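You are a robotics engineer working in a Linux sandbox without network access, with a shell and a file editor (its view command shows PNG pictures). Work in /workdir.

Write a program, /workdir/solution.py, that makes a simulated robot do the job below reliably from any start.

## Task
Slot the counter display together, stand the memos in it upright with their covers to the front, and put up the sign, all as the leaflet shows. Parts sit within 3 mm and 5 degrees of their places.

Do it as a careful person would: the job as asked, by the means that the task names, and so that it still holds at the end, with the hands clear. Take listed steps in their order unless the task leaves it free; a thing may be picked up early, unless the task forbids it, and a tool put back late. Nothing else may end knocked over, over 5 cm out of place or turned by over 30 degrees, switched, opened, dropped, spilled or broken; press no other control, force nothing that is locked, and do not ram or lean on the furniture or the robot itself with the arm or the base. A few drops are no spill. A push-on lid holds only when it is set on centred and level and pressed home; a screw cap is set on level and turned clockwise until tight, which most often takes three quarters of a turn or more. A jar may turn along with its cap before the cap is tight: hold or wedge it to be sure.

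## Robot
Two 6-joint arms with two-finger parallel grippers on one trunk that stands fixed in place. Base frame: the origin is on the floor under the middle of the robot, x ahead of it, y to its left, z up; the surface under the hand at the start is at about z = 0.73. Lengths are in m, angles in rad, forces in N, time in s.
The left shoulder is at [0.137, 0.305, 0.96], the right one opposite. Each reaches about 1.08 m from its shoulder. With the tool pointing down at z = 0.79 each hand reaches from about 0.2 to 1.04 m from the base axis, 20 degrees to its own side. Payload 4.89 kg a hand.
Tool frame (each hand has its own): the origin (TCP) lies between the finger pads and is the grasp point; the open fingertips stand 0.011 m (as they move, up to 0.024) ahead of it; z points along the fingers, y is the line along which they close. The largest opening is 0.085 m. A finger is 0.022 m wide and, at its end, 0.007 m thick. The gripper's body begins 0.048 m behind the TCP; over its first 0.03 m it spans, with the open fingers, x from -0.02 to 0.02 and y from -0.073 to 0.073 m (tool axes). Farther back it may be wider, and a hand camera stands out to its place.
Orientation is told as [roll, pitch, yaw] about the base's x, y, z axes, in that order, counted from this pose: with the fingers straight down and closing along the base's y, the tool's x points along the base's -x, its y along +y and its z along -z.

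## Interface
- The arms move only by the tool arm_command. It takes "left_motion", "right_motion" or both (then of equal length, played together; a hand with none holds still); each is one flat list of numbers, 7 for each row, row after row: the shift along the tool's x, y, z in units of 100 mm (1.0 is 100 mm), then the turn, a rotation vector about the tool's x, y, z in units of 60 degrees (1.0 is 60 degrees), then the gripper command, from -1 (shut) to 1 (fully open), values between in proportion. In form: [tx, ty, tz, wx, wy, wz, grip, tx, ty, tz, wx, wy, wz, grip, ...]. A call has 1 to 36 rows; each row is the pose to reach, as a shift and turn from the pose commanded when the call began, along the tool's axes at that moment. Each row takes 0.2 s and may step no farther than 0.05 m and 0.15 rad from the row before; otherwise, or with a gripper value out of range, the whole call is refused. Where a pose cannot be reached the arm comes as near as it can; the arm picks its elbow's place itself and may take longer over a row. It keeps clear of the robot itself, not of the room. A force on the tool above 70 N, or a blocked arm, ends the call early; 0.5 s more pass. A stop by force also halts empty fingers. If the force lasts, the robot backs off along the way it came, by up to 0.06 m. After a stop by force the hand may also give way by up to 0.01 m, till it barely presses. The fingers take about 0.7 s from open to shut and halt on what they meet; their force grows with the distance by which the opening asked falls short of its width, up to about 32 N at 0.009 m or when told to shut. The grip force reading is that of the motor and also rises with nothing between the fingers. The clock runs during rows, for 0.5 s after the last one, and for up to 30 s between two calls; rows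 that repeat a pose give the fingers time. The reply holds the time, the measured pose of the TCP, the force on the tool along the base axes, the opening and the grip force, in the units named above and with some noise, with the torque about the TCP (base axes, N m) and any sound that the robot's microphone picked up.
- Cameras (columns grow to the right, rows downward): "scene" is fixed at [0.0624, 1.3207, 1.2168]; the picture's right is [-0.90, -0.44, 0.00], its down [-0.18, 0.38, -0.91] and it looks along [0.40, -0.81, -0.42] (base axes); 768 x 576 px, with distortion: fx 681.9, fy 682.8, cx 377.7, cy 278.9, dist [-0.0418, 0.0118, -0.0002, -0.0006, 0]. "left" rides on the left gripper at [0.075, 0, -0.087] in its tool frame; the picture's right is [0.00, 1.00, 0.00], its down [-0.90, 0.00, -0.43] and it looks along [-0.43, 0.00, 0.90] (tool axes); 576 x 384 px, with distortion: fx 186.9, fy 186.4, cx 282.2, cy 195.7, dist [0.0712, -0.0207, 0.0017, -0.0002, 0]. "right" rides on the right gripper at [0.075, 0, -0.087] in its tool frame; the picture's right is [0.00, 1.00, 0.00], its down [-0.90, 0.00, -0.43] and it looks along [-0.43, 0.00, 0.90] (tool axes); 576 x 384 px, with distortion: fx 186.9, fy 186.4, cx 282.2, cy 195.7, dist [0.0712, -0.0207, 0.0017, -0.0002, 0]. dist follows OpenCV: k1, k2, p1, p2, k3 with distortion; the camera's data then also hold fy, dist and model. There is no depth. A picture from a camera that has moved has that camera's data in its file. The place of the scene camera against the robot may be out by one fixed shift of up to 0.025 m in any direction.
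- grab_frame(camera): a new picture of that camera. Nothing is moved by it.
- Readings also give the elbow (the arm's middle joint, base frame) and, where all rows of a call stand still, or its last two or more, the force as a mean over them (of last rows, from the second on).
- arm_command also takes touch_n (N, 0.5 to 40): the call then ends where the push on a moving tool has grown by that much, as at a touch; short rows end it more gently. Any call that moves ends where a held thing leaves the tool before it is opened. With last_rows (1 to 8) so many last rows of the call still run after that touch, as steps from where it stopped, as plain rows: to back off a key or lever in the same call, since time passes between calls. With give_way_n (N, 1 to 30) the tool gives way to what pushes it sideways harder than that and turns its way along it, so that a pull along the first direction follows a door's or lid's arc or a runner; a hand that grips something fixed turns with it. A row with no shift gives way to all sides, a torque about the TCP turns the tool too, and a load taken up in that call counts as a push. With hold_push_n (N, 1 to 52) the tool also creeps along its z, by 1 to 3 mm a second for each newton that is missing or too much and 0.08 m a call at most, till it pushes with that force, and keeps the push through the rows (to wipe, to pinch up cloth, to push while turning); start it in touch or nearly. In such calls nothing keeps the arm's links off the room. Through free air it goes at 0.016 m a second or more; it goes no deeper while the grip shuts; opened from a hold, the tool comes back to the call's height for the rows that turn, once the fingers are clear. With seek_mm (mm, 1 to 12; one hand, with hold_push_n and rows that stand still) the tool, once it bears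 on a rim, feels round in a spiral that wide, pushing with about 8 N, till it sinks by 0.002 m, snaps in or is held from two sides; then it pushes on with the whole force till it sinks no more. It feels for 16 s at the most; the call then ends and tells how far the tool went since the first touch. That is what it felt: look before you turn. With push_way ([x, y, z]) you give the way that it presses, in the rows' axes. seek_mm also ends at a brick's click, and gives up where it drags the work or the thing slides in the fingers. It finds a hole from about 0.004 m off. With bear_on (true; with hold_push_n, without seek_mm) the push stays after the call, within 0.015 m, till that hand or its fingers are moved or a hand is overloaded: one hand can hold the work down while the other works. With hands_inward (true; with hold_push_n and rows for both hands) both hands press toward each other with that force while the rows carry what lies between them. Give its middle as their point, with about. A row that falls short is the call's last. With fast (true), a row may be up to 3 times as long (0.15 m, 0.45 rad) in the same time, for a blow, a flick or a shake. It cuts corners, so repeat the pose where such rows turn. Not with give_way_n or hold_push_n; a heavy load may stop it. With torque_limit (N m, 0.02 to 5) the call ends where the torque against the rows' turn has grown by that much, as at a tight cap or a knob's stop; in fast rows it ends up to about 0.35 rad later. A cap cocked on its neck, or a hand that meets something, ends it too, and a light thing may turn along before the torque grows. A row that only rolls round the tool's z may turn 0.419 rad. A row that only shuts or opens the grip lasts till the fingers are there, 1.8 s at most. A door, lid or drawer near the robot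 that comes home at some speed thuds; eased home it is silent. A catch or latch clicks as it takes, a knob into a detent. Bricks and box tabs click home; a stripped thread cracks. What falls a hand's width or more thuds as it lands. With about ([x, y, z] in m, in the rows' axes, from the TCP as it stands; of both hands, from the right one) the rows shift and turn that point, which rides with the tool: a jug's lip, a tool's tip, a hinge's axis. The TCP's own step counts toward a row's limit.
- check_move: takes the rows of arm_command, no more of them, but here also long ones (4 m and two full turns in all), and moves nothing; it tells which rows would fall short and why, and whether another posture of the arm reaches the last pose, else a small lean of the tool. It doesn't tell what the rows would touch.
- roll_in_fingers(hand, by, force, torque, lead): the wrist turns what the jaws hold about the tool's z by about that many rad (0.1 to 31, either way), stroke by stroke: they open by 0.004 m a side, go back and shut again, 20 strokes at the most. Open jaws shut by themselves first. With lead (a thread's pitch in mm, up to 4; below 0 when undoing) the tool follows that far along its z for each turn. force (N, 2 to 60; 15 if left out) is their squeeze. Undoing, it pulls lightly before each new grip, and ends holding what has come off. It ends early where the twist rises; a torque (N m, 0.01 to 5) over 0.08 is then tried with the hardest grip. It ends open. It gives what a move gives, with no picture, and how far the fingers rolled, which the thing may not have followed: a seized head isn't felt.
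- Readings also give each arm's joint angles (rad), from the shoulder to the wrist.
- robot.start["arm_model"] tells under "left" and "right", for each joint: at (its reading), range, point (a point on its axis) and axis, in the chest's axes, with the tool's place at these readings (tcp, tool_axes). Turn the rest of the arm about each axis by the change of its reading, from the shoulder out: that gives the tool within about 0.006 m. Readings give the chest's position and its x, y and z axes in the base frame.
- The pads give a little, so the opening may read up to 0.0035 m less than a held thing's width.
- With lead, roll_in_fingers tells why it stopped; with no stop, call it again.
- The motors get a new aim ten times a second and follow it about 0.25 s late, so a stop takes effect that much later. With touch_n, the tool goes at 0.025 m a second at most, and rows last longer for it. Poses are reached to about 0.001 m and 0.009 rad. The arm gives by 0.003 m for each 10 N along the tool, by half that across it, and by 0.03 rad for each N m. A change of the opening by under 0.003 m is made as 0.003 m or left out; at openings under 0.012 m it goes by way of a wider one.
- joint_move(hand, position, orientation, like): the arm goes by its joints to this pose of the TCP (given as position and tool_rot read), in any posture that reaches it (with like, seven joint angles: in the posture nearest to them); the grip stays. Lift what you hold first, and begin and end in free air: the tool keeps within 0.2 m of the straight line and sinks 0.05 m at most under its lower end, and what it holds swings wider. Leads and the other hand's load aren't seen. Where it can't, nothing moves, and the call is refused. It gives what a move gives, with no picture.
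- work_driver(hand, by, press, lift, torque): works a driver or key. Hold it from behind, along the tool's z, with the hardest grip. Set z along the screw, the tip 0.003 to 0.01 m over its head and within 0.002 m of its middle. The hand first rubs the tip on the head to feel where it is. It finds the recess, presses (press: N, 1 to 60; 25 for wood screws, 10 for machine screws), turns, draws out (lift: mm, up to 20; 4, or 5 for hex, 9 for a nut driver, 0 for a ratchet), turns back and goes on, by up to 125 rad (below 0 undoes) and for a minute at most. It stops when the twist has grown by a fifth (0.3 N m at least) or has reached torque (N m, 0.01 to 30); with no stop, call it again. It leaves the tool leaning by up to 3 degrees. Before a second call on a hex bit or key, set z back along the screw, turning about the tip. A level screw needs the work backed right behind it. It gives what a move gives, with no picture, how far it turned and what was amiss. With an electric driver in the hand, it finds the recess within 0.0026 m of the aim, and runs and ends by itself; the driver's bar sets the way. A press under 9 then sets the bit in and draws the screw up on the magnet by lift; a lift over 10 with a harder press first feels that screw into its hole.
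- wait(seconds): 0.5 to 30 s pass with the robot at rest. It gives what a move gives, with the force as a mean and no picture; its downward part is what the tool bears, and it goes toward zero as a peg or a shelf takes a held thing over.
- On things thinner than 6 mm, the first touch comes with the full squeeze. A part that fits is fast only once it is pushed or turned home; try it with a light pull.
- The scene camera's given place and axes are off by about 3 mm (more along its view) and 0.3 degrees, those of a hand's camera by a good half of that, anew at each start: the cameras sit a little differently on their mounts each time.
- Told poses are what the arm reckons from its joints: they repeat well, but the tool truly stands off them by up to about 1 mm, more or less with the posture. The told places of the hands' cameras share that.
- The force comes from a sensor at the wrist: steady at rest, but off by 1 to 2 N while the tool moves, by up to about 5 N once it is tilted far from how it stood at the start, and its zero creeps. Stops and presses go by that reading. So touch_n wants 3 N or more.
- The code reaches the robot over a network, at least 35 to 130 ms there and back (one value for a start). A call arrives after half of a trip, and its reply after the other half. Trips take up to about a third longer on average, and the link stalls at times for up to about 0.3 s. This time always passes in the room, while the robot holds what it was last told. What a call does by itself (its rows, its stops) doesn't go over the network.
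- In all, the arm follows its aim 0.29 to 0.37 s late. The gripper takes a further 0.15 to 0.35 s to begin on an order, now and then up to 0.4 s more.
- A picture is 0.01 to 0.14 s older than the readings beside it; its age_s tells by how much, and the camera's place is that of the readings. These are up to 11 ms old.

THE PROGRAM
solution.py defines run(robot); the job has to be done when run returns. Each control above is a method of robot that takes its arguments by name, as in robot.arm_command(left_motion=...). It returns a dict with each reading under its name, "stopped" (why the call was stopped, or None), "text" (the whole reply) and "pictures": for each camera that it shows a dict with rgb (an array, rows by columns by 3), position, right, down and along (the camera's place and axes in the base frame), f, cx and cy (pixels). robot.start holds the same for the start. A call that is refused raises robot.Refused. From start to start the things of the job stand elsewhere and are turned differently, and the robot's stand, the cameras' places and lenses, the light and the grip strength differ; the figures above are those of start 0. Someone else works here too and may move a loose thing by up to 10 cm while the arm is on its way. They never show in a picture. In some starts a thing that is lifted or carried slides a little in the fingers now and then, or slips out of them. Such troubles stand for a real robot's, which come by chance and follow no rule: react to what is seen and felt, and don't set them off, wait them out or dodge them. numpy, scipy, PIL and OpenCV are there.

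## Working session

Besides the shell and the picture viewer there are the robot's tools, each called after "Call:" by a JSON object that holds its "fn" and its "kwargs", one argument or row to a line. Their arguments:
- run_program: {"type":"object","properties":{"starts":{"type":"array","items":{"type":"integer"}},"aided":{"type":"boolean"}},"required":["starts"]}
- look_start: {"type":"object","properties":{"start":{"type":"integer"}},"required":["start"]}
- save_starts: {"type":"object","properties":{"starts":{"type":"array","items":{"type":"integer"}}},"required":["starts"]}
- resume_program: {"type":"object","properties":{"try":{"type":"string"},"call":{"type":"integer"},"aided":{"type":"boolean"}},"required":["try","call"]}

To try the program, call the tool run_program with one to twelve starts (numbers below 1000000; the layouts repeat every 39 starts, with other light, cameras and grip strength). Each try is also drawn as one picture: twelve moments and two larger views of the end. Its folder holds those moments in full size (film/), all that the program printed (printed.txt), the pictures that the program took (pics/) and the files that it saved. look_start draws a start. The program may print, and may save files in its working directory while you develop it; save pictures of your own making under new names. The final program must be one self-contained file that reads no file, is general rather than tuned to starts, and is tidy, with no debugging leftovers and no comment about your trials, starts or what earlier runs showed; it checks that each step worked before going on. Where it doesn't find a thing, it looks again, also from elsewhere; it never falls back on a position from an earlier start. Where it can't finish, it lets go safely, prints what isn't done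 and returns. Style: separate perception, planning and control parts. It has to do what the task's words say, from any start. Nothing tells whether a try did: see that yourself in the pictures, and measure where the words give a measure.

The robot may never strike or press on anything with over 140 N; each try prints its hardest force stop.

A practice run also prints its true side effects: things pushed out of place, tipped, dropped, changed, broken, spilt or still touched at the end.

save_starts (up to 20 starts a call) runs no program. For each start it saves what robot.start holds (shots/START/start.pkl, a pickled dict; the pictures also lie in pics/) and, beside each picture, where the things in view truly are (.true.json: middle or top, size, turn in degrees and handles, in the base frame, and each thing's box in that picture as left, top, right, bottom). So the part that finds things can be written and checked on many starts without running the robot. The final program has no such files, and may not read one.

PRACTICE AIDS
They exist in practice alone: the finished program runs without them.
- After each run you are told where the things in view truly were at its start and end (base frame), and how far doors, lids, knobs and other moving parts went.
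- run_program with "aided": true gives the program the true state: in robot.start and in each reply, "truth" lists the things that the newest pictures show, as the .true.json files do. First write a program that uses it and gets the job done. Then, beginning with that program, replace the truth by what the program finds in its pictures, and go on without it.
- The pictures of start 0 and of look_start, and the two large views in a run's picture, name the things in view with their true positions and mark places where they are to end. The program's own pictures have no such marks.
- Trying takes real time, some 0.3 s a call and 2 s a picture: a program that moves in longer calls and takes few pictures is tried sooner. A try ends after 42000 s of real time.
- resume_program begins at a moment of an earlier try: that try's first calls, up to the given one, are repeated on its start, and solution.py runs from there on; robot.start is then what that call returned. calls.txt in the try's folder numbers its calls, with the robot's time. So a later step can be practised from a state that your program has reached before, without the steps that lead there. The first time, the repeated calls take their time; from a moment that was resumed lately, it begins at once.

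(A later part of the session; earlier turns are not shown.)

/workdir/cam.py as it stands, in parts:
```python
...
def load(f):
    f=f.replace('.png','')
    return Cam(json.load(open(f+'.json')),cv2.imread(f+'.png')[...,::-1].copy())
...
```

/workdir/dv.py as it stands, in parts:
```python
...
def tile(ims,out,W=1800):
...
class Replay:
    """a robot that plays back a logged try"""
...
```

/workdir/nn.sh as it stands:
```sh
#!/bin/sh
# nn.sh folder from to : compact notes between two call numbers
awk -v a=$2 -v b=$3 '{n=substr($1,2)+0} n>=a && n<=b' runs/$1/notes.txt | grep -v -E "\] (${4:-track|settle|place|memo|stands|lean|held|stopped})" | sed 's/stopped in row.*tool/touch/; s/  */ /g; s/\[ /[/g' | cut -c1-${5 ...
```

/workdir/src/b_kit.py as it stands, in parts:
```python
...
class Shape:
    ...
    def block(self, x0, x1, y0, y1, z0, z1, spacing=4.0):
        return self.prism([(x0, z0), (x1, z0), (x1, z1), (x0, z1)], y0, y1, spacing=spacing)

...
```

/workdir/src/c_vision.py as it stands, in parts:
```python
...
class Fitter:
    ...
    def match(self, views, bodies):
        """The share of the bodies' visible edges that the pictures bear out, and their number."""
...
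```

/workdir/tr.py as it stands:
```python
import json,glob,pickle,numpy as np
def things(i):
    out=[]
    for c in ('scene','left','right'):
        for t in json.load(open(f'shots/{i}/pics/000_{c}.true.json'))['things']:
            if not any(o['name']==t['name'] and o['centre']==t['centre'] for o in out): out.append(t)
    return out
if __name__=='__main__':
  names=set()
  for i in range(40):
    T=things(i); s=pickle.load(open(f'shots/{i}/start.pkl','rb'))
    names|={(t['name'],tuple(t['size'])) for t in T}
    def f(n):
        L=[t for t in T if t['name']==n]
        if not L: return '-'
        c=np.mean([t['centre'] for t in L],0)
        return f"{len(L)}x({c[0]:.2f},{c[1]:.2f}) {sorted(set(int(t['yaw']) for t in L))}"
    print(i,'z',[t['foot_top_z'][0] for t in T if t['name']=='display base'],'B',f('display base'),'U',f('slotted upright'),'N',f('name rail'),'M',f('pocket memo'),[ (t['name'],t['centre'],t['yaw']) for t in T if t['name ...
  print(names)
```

View /workdir/v/a.jpg

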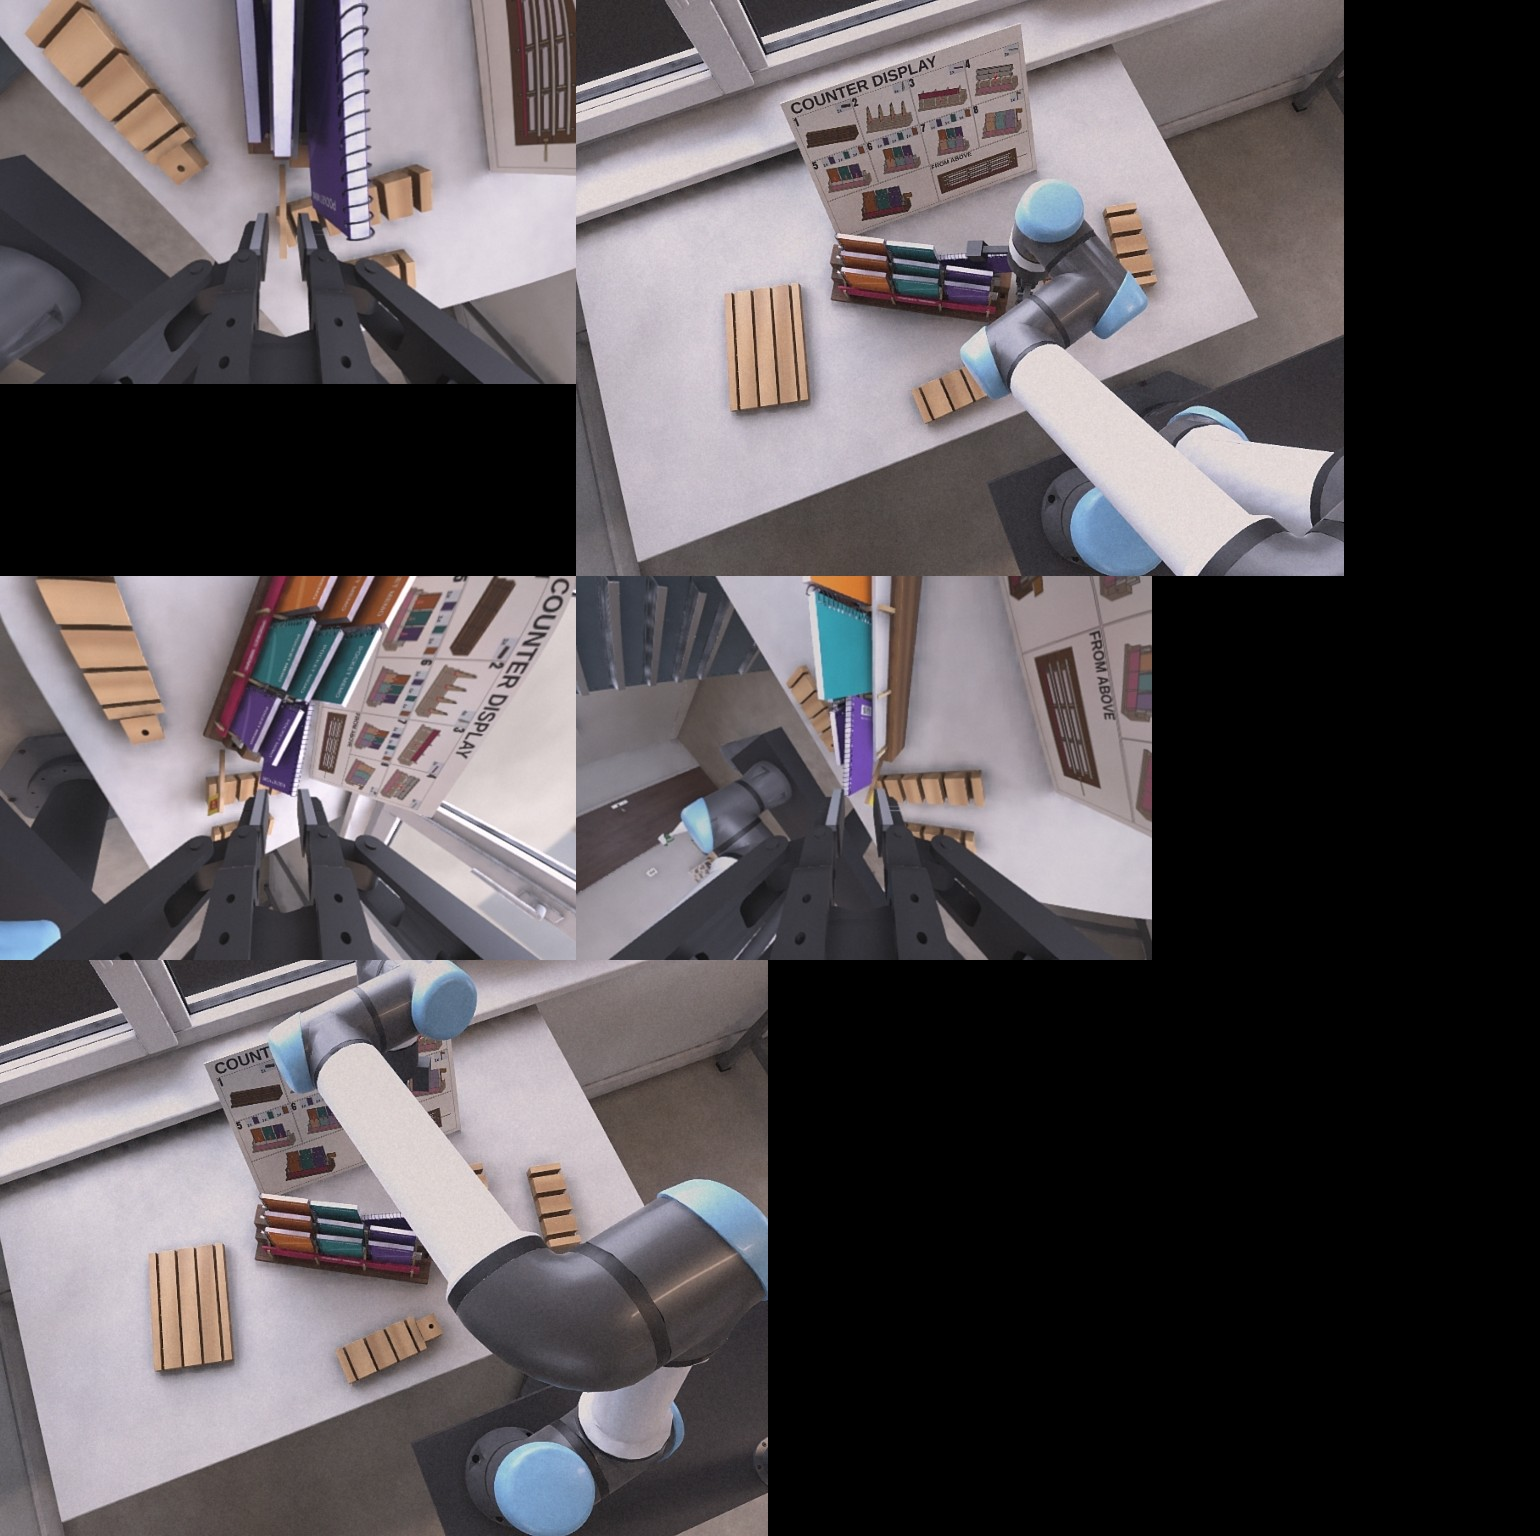

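```bash
cd /workdir && for s in 118 124 127 132; do echo == $s; grep '\] stands' runs/012_start$s/notes.txt | awk 'NR%3==1' | head -9 | cut -d' ' -f1,3-; done; ./nn.sh 012_start118 40 420 'settle|memo|lean|held|stopped|track|stands|gripped|lifted' 150 | sed 's/\] 0\.[0-9]* \[[^]]*\] \[/] [/' | grep -v -E 'upright [234] (left|right)' | tail -62
```

```text
== 118
[70] 0.68 827 0.85 523 0.85 231 0.67 793 0.87 483 0.44 178
[102] 0.75 827 0.86 558 0.92 191 0.66 635 0.84 520 0.45 178
[161] 0.72 827 0.86 613 0.90 349 0.66 324 0.78 672 0.45 158
[197] 0.76 698 0.81 609 0.89 269 0.74 324 0.74 701 0.43 152
[253] 0.71 534 0.77 611 0.83 280 0.76 324 0.26 755 0.43 172
[285] 0.61 534 0.89 328 0.81 222 0.58 324 0.23 756 0.49 164
== 124
[54] 0.53 841 0.78 553 0.74 434 0.59 736 0.65 833 0.25 110
[78] 0.49 838 0.31 581 0.34 409 0.33 736 0.35 834 0.40 114
[116] 0.30 840 0.74 606 0.74 408 0.52 592 0.51 958 0.38 114
[154] 0.53 841 0.74 643 0.74 417 0.70 483 0.50 984 0.39 128
[184] 0.48 841 0.71 686 0.73 420 0.71 323 0.50 988 0.38 129
[235] 0.46 704 0.57 686 0.70 420 0.65 323 0.43 905 0.34 119
[274] 0.40 702 0.68 686 0.74 420 0.67 323 0.23 979 0.37 124
== 127
[52] 0.70 700 0.88 611 0.83 261 0.75 46 0.84 571 0.48 114
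[83] 0.71 968 0.88 611 0.84 505 0.78 26 0.85 198 0.53 137
[135] 0.70 968 0.00 0 0.75 212 0.78 74 0.76 663 0.52 146
[168] 0.73 771 0.85 611 0.83 505 0.71 127 0.76 171 0.58 158
[229] 0.81 576 0.86 538 0.83 505 0.74 56 0.80 381 0.57 144
[262] 0.78 381 0.88 571 0.84 505 0.76 45 0.79 512 0.57 143
[328] 0.72 186 0.87 526 0.84 505 0.78 32 0.77 406 0.59 137
[359] 0.70 141 0.84 526 0.81 505 0.71 130 0.80 840 0.57 123
[409] 0.74 186 0.00 0 0.74 347 0.78 39 0.81 915 0.54 129
== 132
[69] 0.00 0 0.74 640 0.53 579 0.67 293 0.86 130 0.39 107
[100] 0.44 15 0.57 640 0.52 579 0.50 614 0.81 253 0.45 106
[114] sits upright 0.66 [-0.36 0.02 0.04 0.24 0.28 -0.33]
[128] locate upright 0.61 [0.18 -0.21 -1.12 0.2 -0.42 0.24] [90, 181]
[131] locate upright 0.76 [0.96 0.11 -0.07 -0.1 -0.52 -0.02] [91, 181]
[134] entered (0, 0) False [-0.46 0.17 60.85 -0.01 -0.22 -0.06] [0.9 -0.5 3.2]
[135] lowered True [0.33 0.26 -0.31 -0.01 -0.1 -0.06] [-0.4 0.3 2.2]
[140] pressed 30 True 0.08 [-0.1 0.3 2.3]
[143] locate upright 0.69 [-0.13 0.03 0.01 0.02 0.1 -0.05] [126, 156]
[143] sits upright 0.69 [-0.36 -0.04 0.07 0.17 0.28 -0.16]
[161] locate upright 0.78 [-1.25 -0.18 -0.38 0.22 0.44 0.12] [81, 175]
[164] locate upright 0.81 [-0.21 -0.01 0.17 -0.02 -0.03 -0.04] [81, 174]
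[171] entered (0, 0) False [0.13 -0.41 61.86 0.11 -0.07 0.1 ] [-0.8 0.4 4.3]
[172] lowered True [0.4 -0.09 -0.49 0.23 0.1 0.09] [-1.7 0.4 2.3]
[177] pressed 30 False -1.01 [-3. 0.7 9.9]
[180] locate upright 0.76 [-0.01 0.01 -0.02 0.01 0.01 0.05] [121, 156]
[180] sits upright 0.76 [-0.02 -0.08 -0.14 0.03 0.03 0.18]
[180] == name rail left [-0.55 0. 47.83 179.89 -0. 6.28]
[194] locate name rail 0.84 [-0.09 0.05 0.74 -0.03 0.2 0.03] [50, 171]
[197] locate name rail 0.82 [-0.99 -0.17 -0.61 0.19 0.23 -0.03] [48, 106]
[200] entered (0, 0) False [-0.55 -0.44 28.79 0.27 0.01 0.07] [-2.1 0.5 0.9]
[201] lowered False [-0.35 -0.41 4.3 0.16 0.13 0.06] [-0.5 0.6 4.7]
[206] pressed 30 False -0.23 [-2.8 -0.4 10.4]
[209] locate name rail 0.78 [-0. -0.05 0.1 -0.02 0.03 0.02] [110, 56]
[209] sits name rail 0.78 [-0.04 -0.2 0.34 -0.29 0.06 0.11]
[209] == rail 1 left [-1.63 0. 47.67 179.01 -0. 18.82]
[225] locate rail 0.61 [1.36 0.11 -2.94 0.07 -1.18 0.07] [51, 174]
[228] locate rail 0.78 [-0.83 -0.02 -0.13 0.07 -0.1 0.03] [52, 132]
[235] entered (0, 0) False [-0.44 -0.44 28.93 -0.04 -0.19 -0.01] [-1.6 -0.4 3.2]
[236] lowered True [0.86 -0.38 3.74 -0.15 -0.59 0.08] [0.2 2.1 0.9]
[241] entered (0, 1) True [-0.85 -0.23 33.91 -0.26 0.44 -0.06] [-1.6 -2.7 -4.9]
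[245] entered (0, -1) True [1.67 -1.61 36.23 -0.04 -0.47 -0.01] [0.8 0.8 -2.1]
[249] entered (-1, 0) True [-1.23 0.49 36.22 0.07 -0.13 0.01] [0.4 0.7 -1.4]
[250] TROUBLE rail 1 the part does not go in
[258] place name rail 0.25/0.29(769,35,37) 0.25/0.26(852,-70,41) 0.25/0.26(759,13,38) 0.25/0.26(987,94,59) 0.25/0.25(816,71,38) 0.25/0.25(711,-13,38)
[260] place name rail 0.25/0.26(754,6,38) 0.25/0.26(820,14,11) 0.25/0.26(781,41,38) 0.25/0.26(852,-62,44) 0.25/0.25(789,-4,5) 0.25/0.25(825,69,38)
[262] place name rail 0.24/0.27(783,47,38) 0.24/0.25(751,4,38) 0.24/0.25(789,-11,5) 0.24/0.25(818,10,11) 0.24/0.25(821,77,38) 0.24/0.25(708,-19,31)
[262] TROUBLE rail 1 the base is not to be found
[270] place name rail 0.25/0.28(772,38,38) 0.25/0.27(845,-73,41) 0.25/0.25(815,70,38) 0.25/0.25(749,-1,41) 0.25/0.25(706,-19,32) 0.25/0.25(980,91,59)
[272] place name rail 0.25/0.28(845,-65,44) 0.25/0.26(827,14,11) 0.25/0.26(781,41,38) 0.25/0.26(757,9,38) 0.25/0.25(798,-12,5) 0.25/0.25(815,75,38)
[274] place name rail 0.25/0.28(853,-58,44) 0.25/0.27(782,41,38) 0.25/0.27(795,-9,5) 0.25/0.26(824,14,11) 0.25/0.25(822,77,38) 0.25/0.25(709,-15,32)
[274] TROUBLE rail 1 the base is not to be found
[282] place long memo rack 0.75/0.64(637,-235,-156) 0.59/0.60(621,-196,-156) 0.37/0.52(642,-199,-169) 0.62/0.51(654,-273,-157) 0.42/0.50(637,-239,-149
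[282] TROUBLE rail 1 the long memo rack was not where it had been
[290] place name rail 0.25/0.29(848,-70,44) 0.25/0.28(786,44,38) 0.25/0.26(763,17,38) 0.25/0.26(814,68,38) 0.25/0.25(979,92,59) 0.25/0.25(702,-17,29)
[292] place name rail 0.26/0.29(853,-63,44) 0.26/0.27(795,-10,5) 0.26/0.26(823,13,11) 0.26/0.26(773,38,38) 0.26/0.25(756,2,41) 0.26/0.25(823,65,38)
[294] place name rail 0.25/0.31(849,-71,44) 0.25/0.28(800,-10,5) 0.25/0.27(783,37,38) 0.25/0.26(823,13,11) 0.25/0.25(984,98,59) 0.25/0.25(973,71,50)
[294] TROUBLE rail 1 the base is not to be found
[302] place name rail 0.26/0.29(847,-69,44) 0.26/0.28(770,34,38) 0.26/0.26(813,69,38) 0.26/0.26(746,-4,41) 0.26/0.25(694,-22,29) 0.26/0.25(977,93,59)
[304] place name rail 0.26/0.29(848,-68,44) 0.26/0.27(790,-13,5) 0.26/0.26(818,11,11) 0.26/0.26(773,31,38) 0.26/0.25(746,4,38) 0.26/0.25(817,64,38)
[306] place name rail 0.25/0.30(847,-69,44) 0.25/0.28(791,-14,5) 0.25/0.27(774,29,37) 0.25/0.26(813,9,11) 0.25/0.25(749,0,37) 0.25/0.25(809,66,37)
[306] TROUBLE rail 1 the base is not to be found
[311] lost base 0.32 2205
[311] locate upright 0.18 [-0.45 0.01 -0.35 -0.15 -0.19 0.01] [157, 139, 143]
[311] sits upright 0.18 [-0.67 0.5 0.35 -0.71 -0.22 0.03]
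[311] locate upright 0.22 [-0.22 -0.04 0.28 -0.04 0. 0.09] [136, 67, 104]
[311] sits upright 0.22 [-0.08 0.06 0.74 -0.18 0.01 0.12]
[311] locate upright 0.21 [-0.26 0.16 0.96 -0.21 -0.03 -0.15] [119, 128, 130]
[311] sits upright 0.22 [-0.01 0.52 7.91 0.19 0.08 0.08]
[311] locate upright 0.23 [-0.02 -0.11 -0.05 0.52 0.05 -0.09] [4, 34, 158]
[311] sits upright 0.23 [0.14 -0.4 12.05 0.65 -0.15 -0.21]
[311] locate name rail 0.39 [-0.03 -0.69 0.37 -0.21 0.05 0.01] [178, 136, 63]
[311] sits name rail 0.44 [-0.53 -0.77 7.51 0.06 -2.24 0.12]
[312] real 911.94 cpu 89.07
```

```bash
cd /workdir
python3 - <<'E'
from dv import *
from tr import things
ims=[]
for i in (15,):
    im=cv2.imread(f'shots/{i}/pics/000_scene.png'); b=np.array([t['box'] for t in json.load(open(f'shots/{i}/pics/000_scene.true.json'))['things'] if t['name']=='pocket memo'])
    ims.append(cv2.resize(im[max(b[:,1].min()-30,0):b[:,3].max()+30,max(b[:,0].min()-60,0):b[:,2].max()+60],None,fx=2,fy=2,interpolation=cv2.INTER_CUBIC))
im=cv2.imread('runs/012_start132/pics/000_scene.png'); ims.append(cv2.resize(im[280:490,400:720],None,fx=2,fy=2,interpolation=cv2.INTER_CUBIC))
rp=Replay('runs/012_start124'); im=cv2.imread(rp.index[77]); ims.append(cv2.resize(im[0:200,290:576],None,fx=3,fy=3,interpolation=cv2.INTER_CUBIC))
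im=cv2.imread('runs/012_start132/pics/000_scene.png'); ims.append(cv2.resize(im[160:350,390:650],None,fx=3,fy=3,interpolation=cv2.INTER_CUBIC))
tile(ims,'v/a.jpg',W=1700)
E
```

```text
(no output)
```

View /workdir/v/a.jpg

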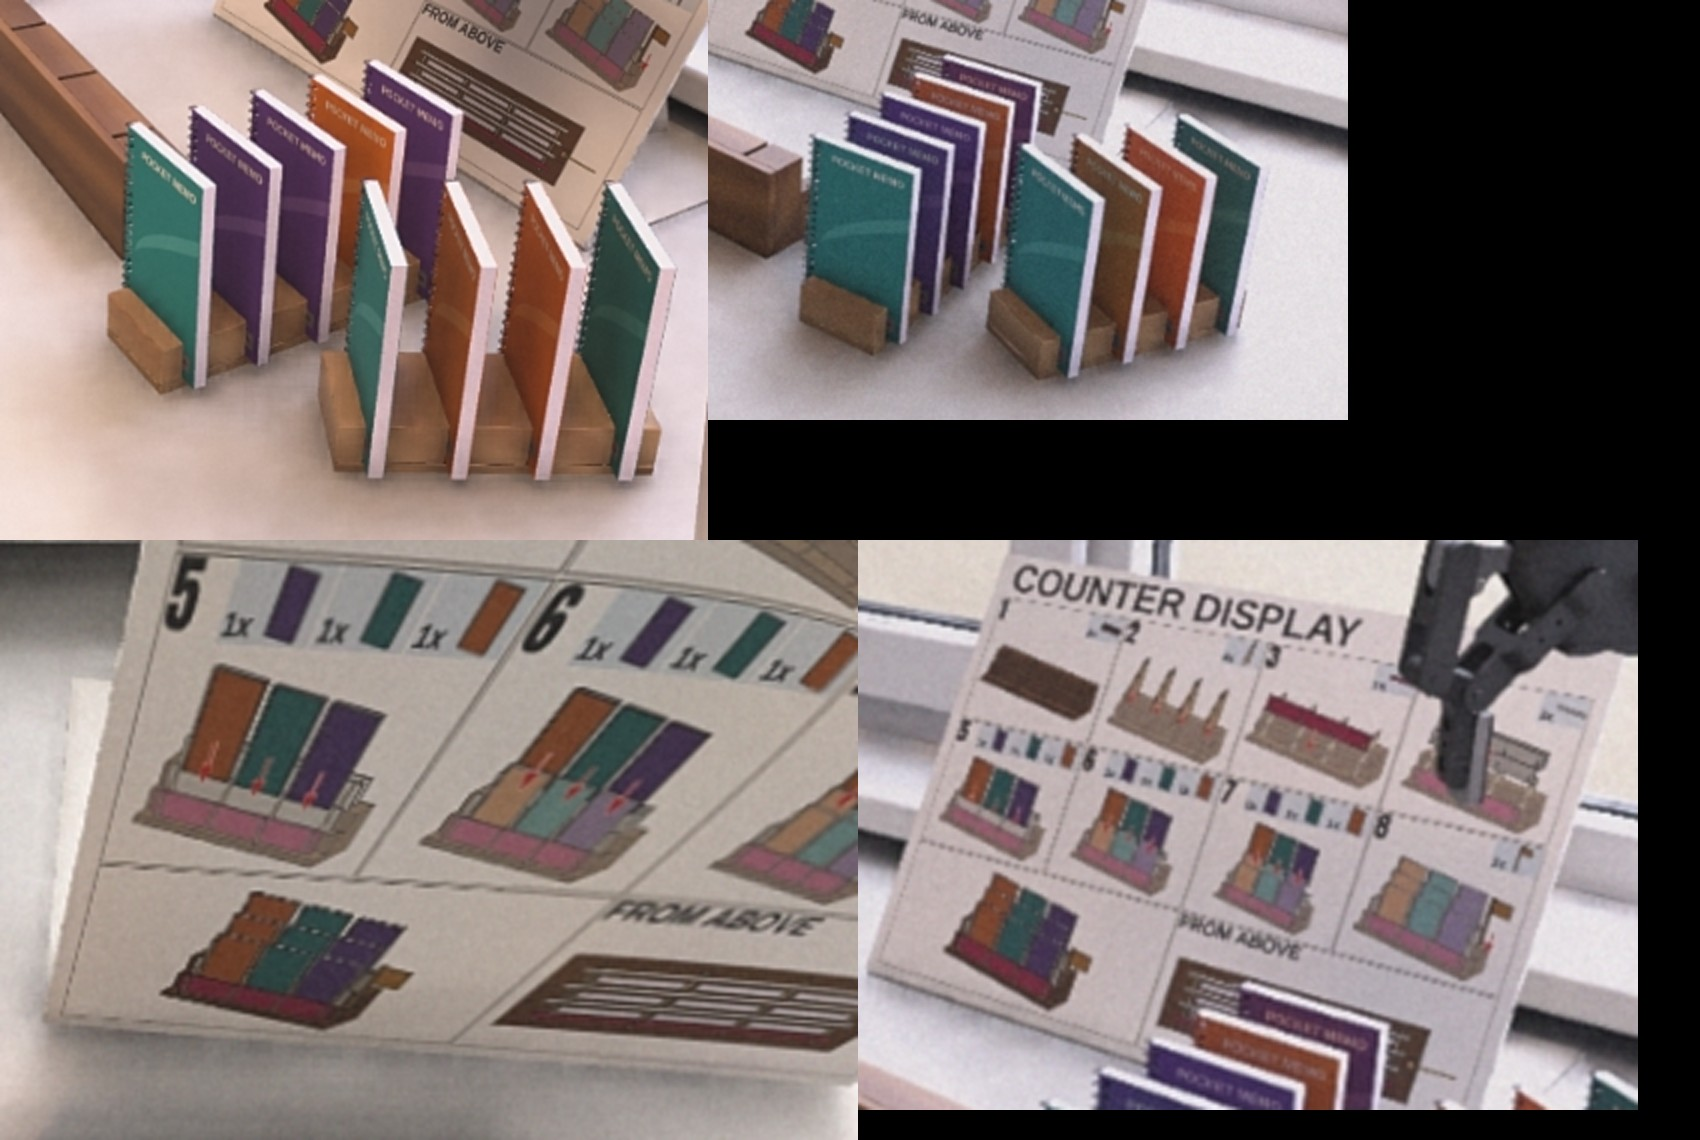

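```bash
cd /workdir && python3 - <<'E'
import re,glob,collections,numpy as np
D=collections.defaultdict(list)
for f in glob.glob('runs/012*/notes.txt'):
    for l in open(f):
        m=re.match(r'\[(\d+)\] track ([a-z ]+) ([\d.]+) ([\d.]+) (\d+)',l)
        if m: D[m[2]].append((float(m[3]),float(m[4]),int(m[5])))
        if '] lost' in l: print(f[5:17],l.strip())
for k,v in D.items():
    v=np.array(v); print(k,len(v),np.percentile(v[:,0],[0,5,25,50]).round(2),np.percentile(v[:,1],[0,5,25,50]).round(2),np.percentile(v[:,2],[0,5,50]))
E
grep -E '\] (memo|track .*memo)' runs/012_start132/notes.txt | cut -c1-120 | head -14; cat t7.py; cat t4.py
```

```text
012_start118 [41] lost short memo rack 0.39 1230
012_start118 [311] lost base 0.32 2205
012_start124 [40] lost short memo rack 0.40 1081
012_start124 [151] lost leaflet 0.40 443
012_start132 [42] lost long memo rack 0.41 2061
012_start132 [42] lost short memo rack 0.35 1360
012_start127 [706] lost base 0.44 1764
012_start127 [711] lost base 0.38 3373
short memo rack 13 [0.46 0.5  0.55 0.66] [0.51 0.58 0.68 0.77] [178.  183.4 357. ]
long memo rack 19 [0.48 0.49 0.57 0.74] [0.65 0.67 0.76 0.8 ] [183.  205.5 519. ]
upright rack 36 [0.45 0.48 0.53 0.6 ] [0.51 0.53 0.59 0.64] [200.  383.5 640. ]
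base 119 [0.45 0.51 0.62 0.7 ] [0.47 0.54 0.7  0.73] [ 270.   507.2 1388. ]
rail rack 18 [0.46 0.52 0.59 0.65] [0.56 0.59 0.63 0.67] [189.   239.15 460.  ]
leaflet 3 [0.46 0.46 0.48 0.49] [0.48 0.49 0.52 0.57] [299.  299.5 304. ]
[24] track short memo rack 0.46 0.51 712 [ 1.69 -5.52  0.52] mount [-0.07  0.56  0.72] [-1.08 -1.83  3.46]
[28] track long memo rack 0.53 0.75 830 [ 0.68 -1.08  0.27] mount [ 1.09  1.02 -1.37] [ 1.09  1.02 -1.37]
[42] memo 206.26 0.69 0.06 0.03
[42] memo -85.32 0.46 0.07 0.03
[42] memo -61.15 0.57 0.09 0.05
[42] memo 42.71 0.71 0.08 0.04
[42] memo -21.12 0.38 0.07 0.03
[42] memo 208.91 0.77 0.08 0.02
[42] memo 59.54 0.49 0.10 0.05
[42] memo 47.81 0.94 0.10 0.04
[42] memo 194.92 0.25 0.07 0.03
from dv import *
import dv
dv.note=lambda *a:print(*a) if a[0] in('mounts','scene camera') else None
J=Job(Replay(sys.argv[1])); J.survey(); S=J.scene
print(*[(S.stands[s].pose-T)[:2,3]*1000 for s,T in truth_world(int(sys.argv[1].split('start')[1])).items()])
"""offline planner test on all layouts"""
from dv import *
import time
LEAF={**pickle.load(open('leaf0.pkl','rb')),**pickle.load(open('leaf1.pkl','rb'))}
def world(i):
    s=pickle.load(open(f'shots/{i}/start.pkl','rb')); rig=Rig(type('R',(),{'start':s})); S=Scene()
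    for sh,T in truth_world(i).items():
        r=Body(sh,T); S.stands[sh]=r; S.bodies+=[r]+[Body(p,seat,r,RACK_PLAY[p]) for p,seat in RACK_SEATS.get(sh,[])]
    for b,c in zip([b for b in S.group(S.stands[LONG_RACK])+S.group(S.stands[SHORT_RACK]) if b.shape is MEMO],'teal purple purple orange purple teal orange orange teal'.split()): b.colour=c
    L=Body(LEAFLET,LEAF[i]); B=S.stands[BASE].pose[:3,3]; d=carry(inv(L.pose),B)
    if L.boxes.gap(S.obstacles())<0 or d[1]>-.03 or abs(d[0])>.25:
        yaw=(-90 if B[1]>.3 else -135)*DEG; L.local=standing(*B,yaw)@pose((.08,0,0))
        while L.boxes.gap(S.obstacles())<0.012: L.local=L.local@pose((0,.005,0))
    S.stands[LEAFLET]=L; S.bodies.append(L); return S,rig
if __name__=='__main__':
  note=lambda *a: None
  import dv; dv.note=note
  for i in map(int,sys.argv[1:]):
    S,rig=world(i); P=Planner(S,rig.hands); out=[]; t=time.time(); base=S.stands[BASE]; steps=leaflet_steps()
    def put(h,T): h.aim=h.frame.local=T
    def move(h,T,rest=False):
        o=P.other(h)
        if not rest and not o.resting and not o.load: move(o,P.rest(o),True)
        if P.route(h,T) is None: out.append('NOROUTE')
        put(h,T); h.resting=rest
    for h in rig.hands: put(h,P.rest(h))
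    m=P.base_move(steps)
    if m: out.append('[%s%d %d %d %d]'%(m[0].hand.side[0],np.arccos(-m[0].grasp[2,2])/DEG,*mm(inv(base.pose)@m[1])[[0,1,5]])); base.local=m[1]
    for st in steps:
        parts=[b for b in S.unused() if b.shape is st.shape and b.colour==st.colour]
        p=P.fetch(st,parts)
        if not p: out.append('NOPLAN:'+st.name); parts[0].local=st.seat; parts[0].parent=base; continue
        h=p.hand; how=HANDLING[st.shape]; h.opening=h.asked=how.approach*MM
        G=p.part.pose@p.grasp; move(h,P.highest(h,G,.08)); put(h,G); p.part.hand_to(h.frame,None); h.load=p.part; h.opening=.006; h.asked=0
        put(h,shifted(G,.036*UP)); se=P.setting(p,st); tag=''
        def desc(p): x=carry(p.grasp,(0,0,.008))[0]*1000; tilt=np.arccos(-p.grasp[2,2])/DEG; return p.hand.side[0].upper()+('%.0f'%tilt if tilt>1 else '')+('@%d'%x if abs(x)>30 else '')
        if not se:
            T,q=P.meeting(p,st); move(h,T); tag=desc(p)+'>'; k=q.hand; k.opening=k.asked=how.approach*MM; move(k,backed(p.part.pose@q.grasp,.05)[0]); put(k,p.part.pose@q.grasp)
            p.part.hand_to(k.frame,None); k.load,h.load=p.part,None; k.opening=.006; k.asked=0; h.opening=h.asked=how.approach*MM; put(h,backed(T,.05)[0]); p=q; h=k; se=P.setting(p,st)
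        H=base.pose@se.seat@p.grasp
        move(h,P.highest(h,H,st.entry+.04)); put(h,H); p.part.hand_to(base,None); h.load=None; put(h,P.highest(h,H,.05)); h.opening=h.asked=how.release*MM
        e=min(h.arm.joints(T)[2] for T in raised(H,0,st.entry+.008))
        out.append(tag+desc(p)+('+%d'%round(se.early*1000) if se.early else '')+('!%.2f'%e if e<.28 else ''))
    print(i,'%.0fs'%(time.time()-t),*out,flush=True)
```

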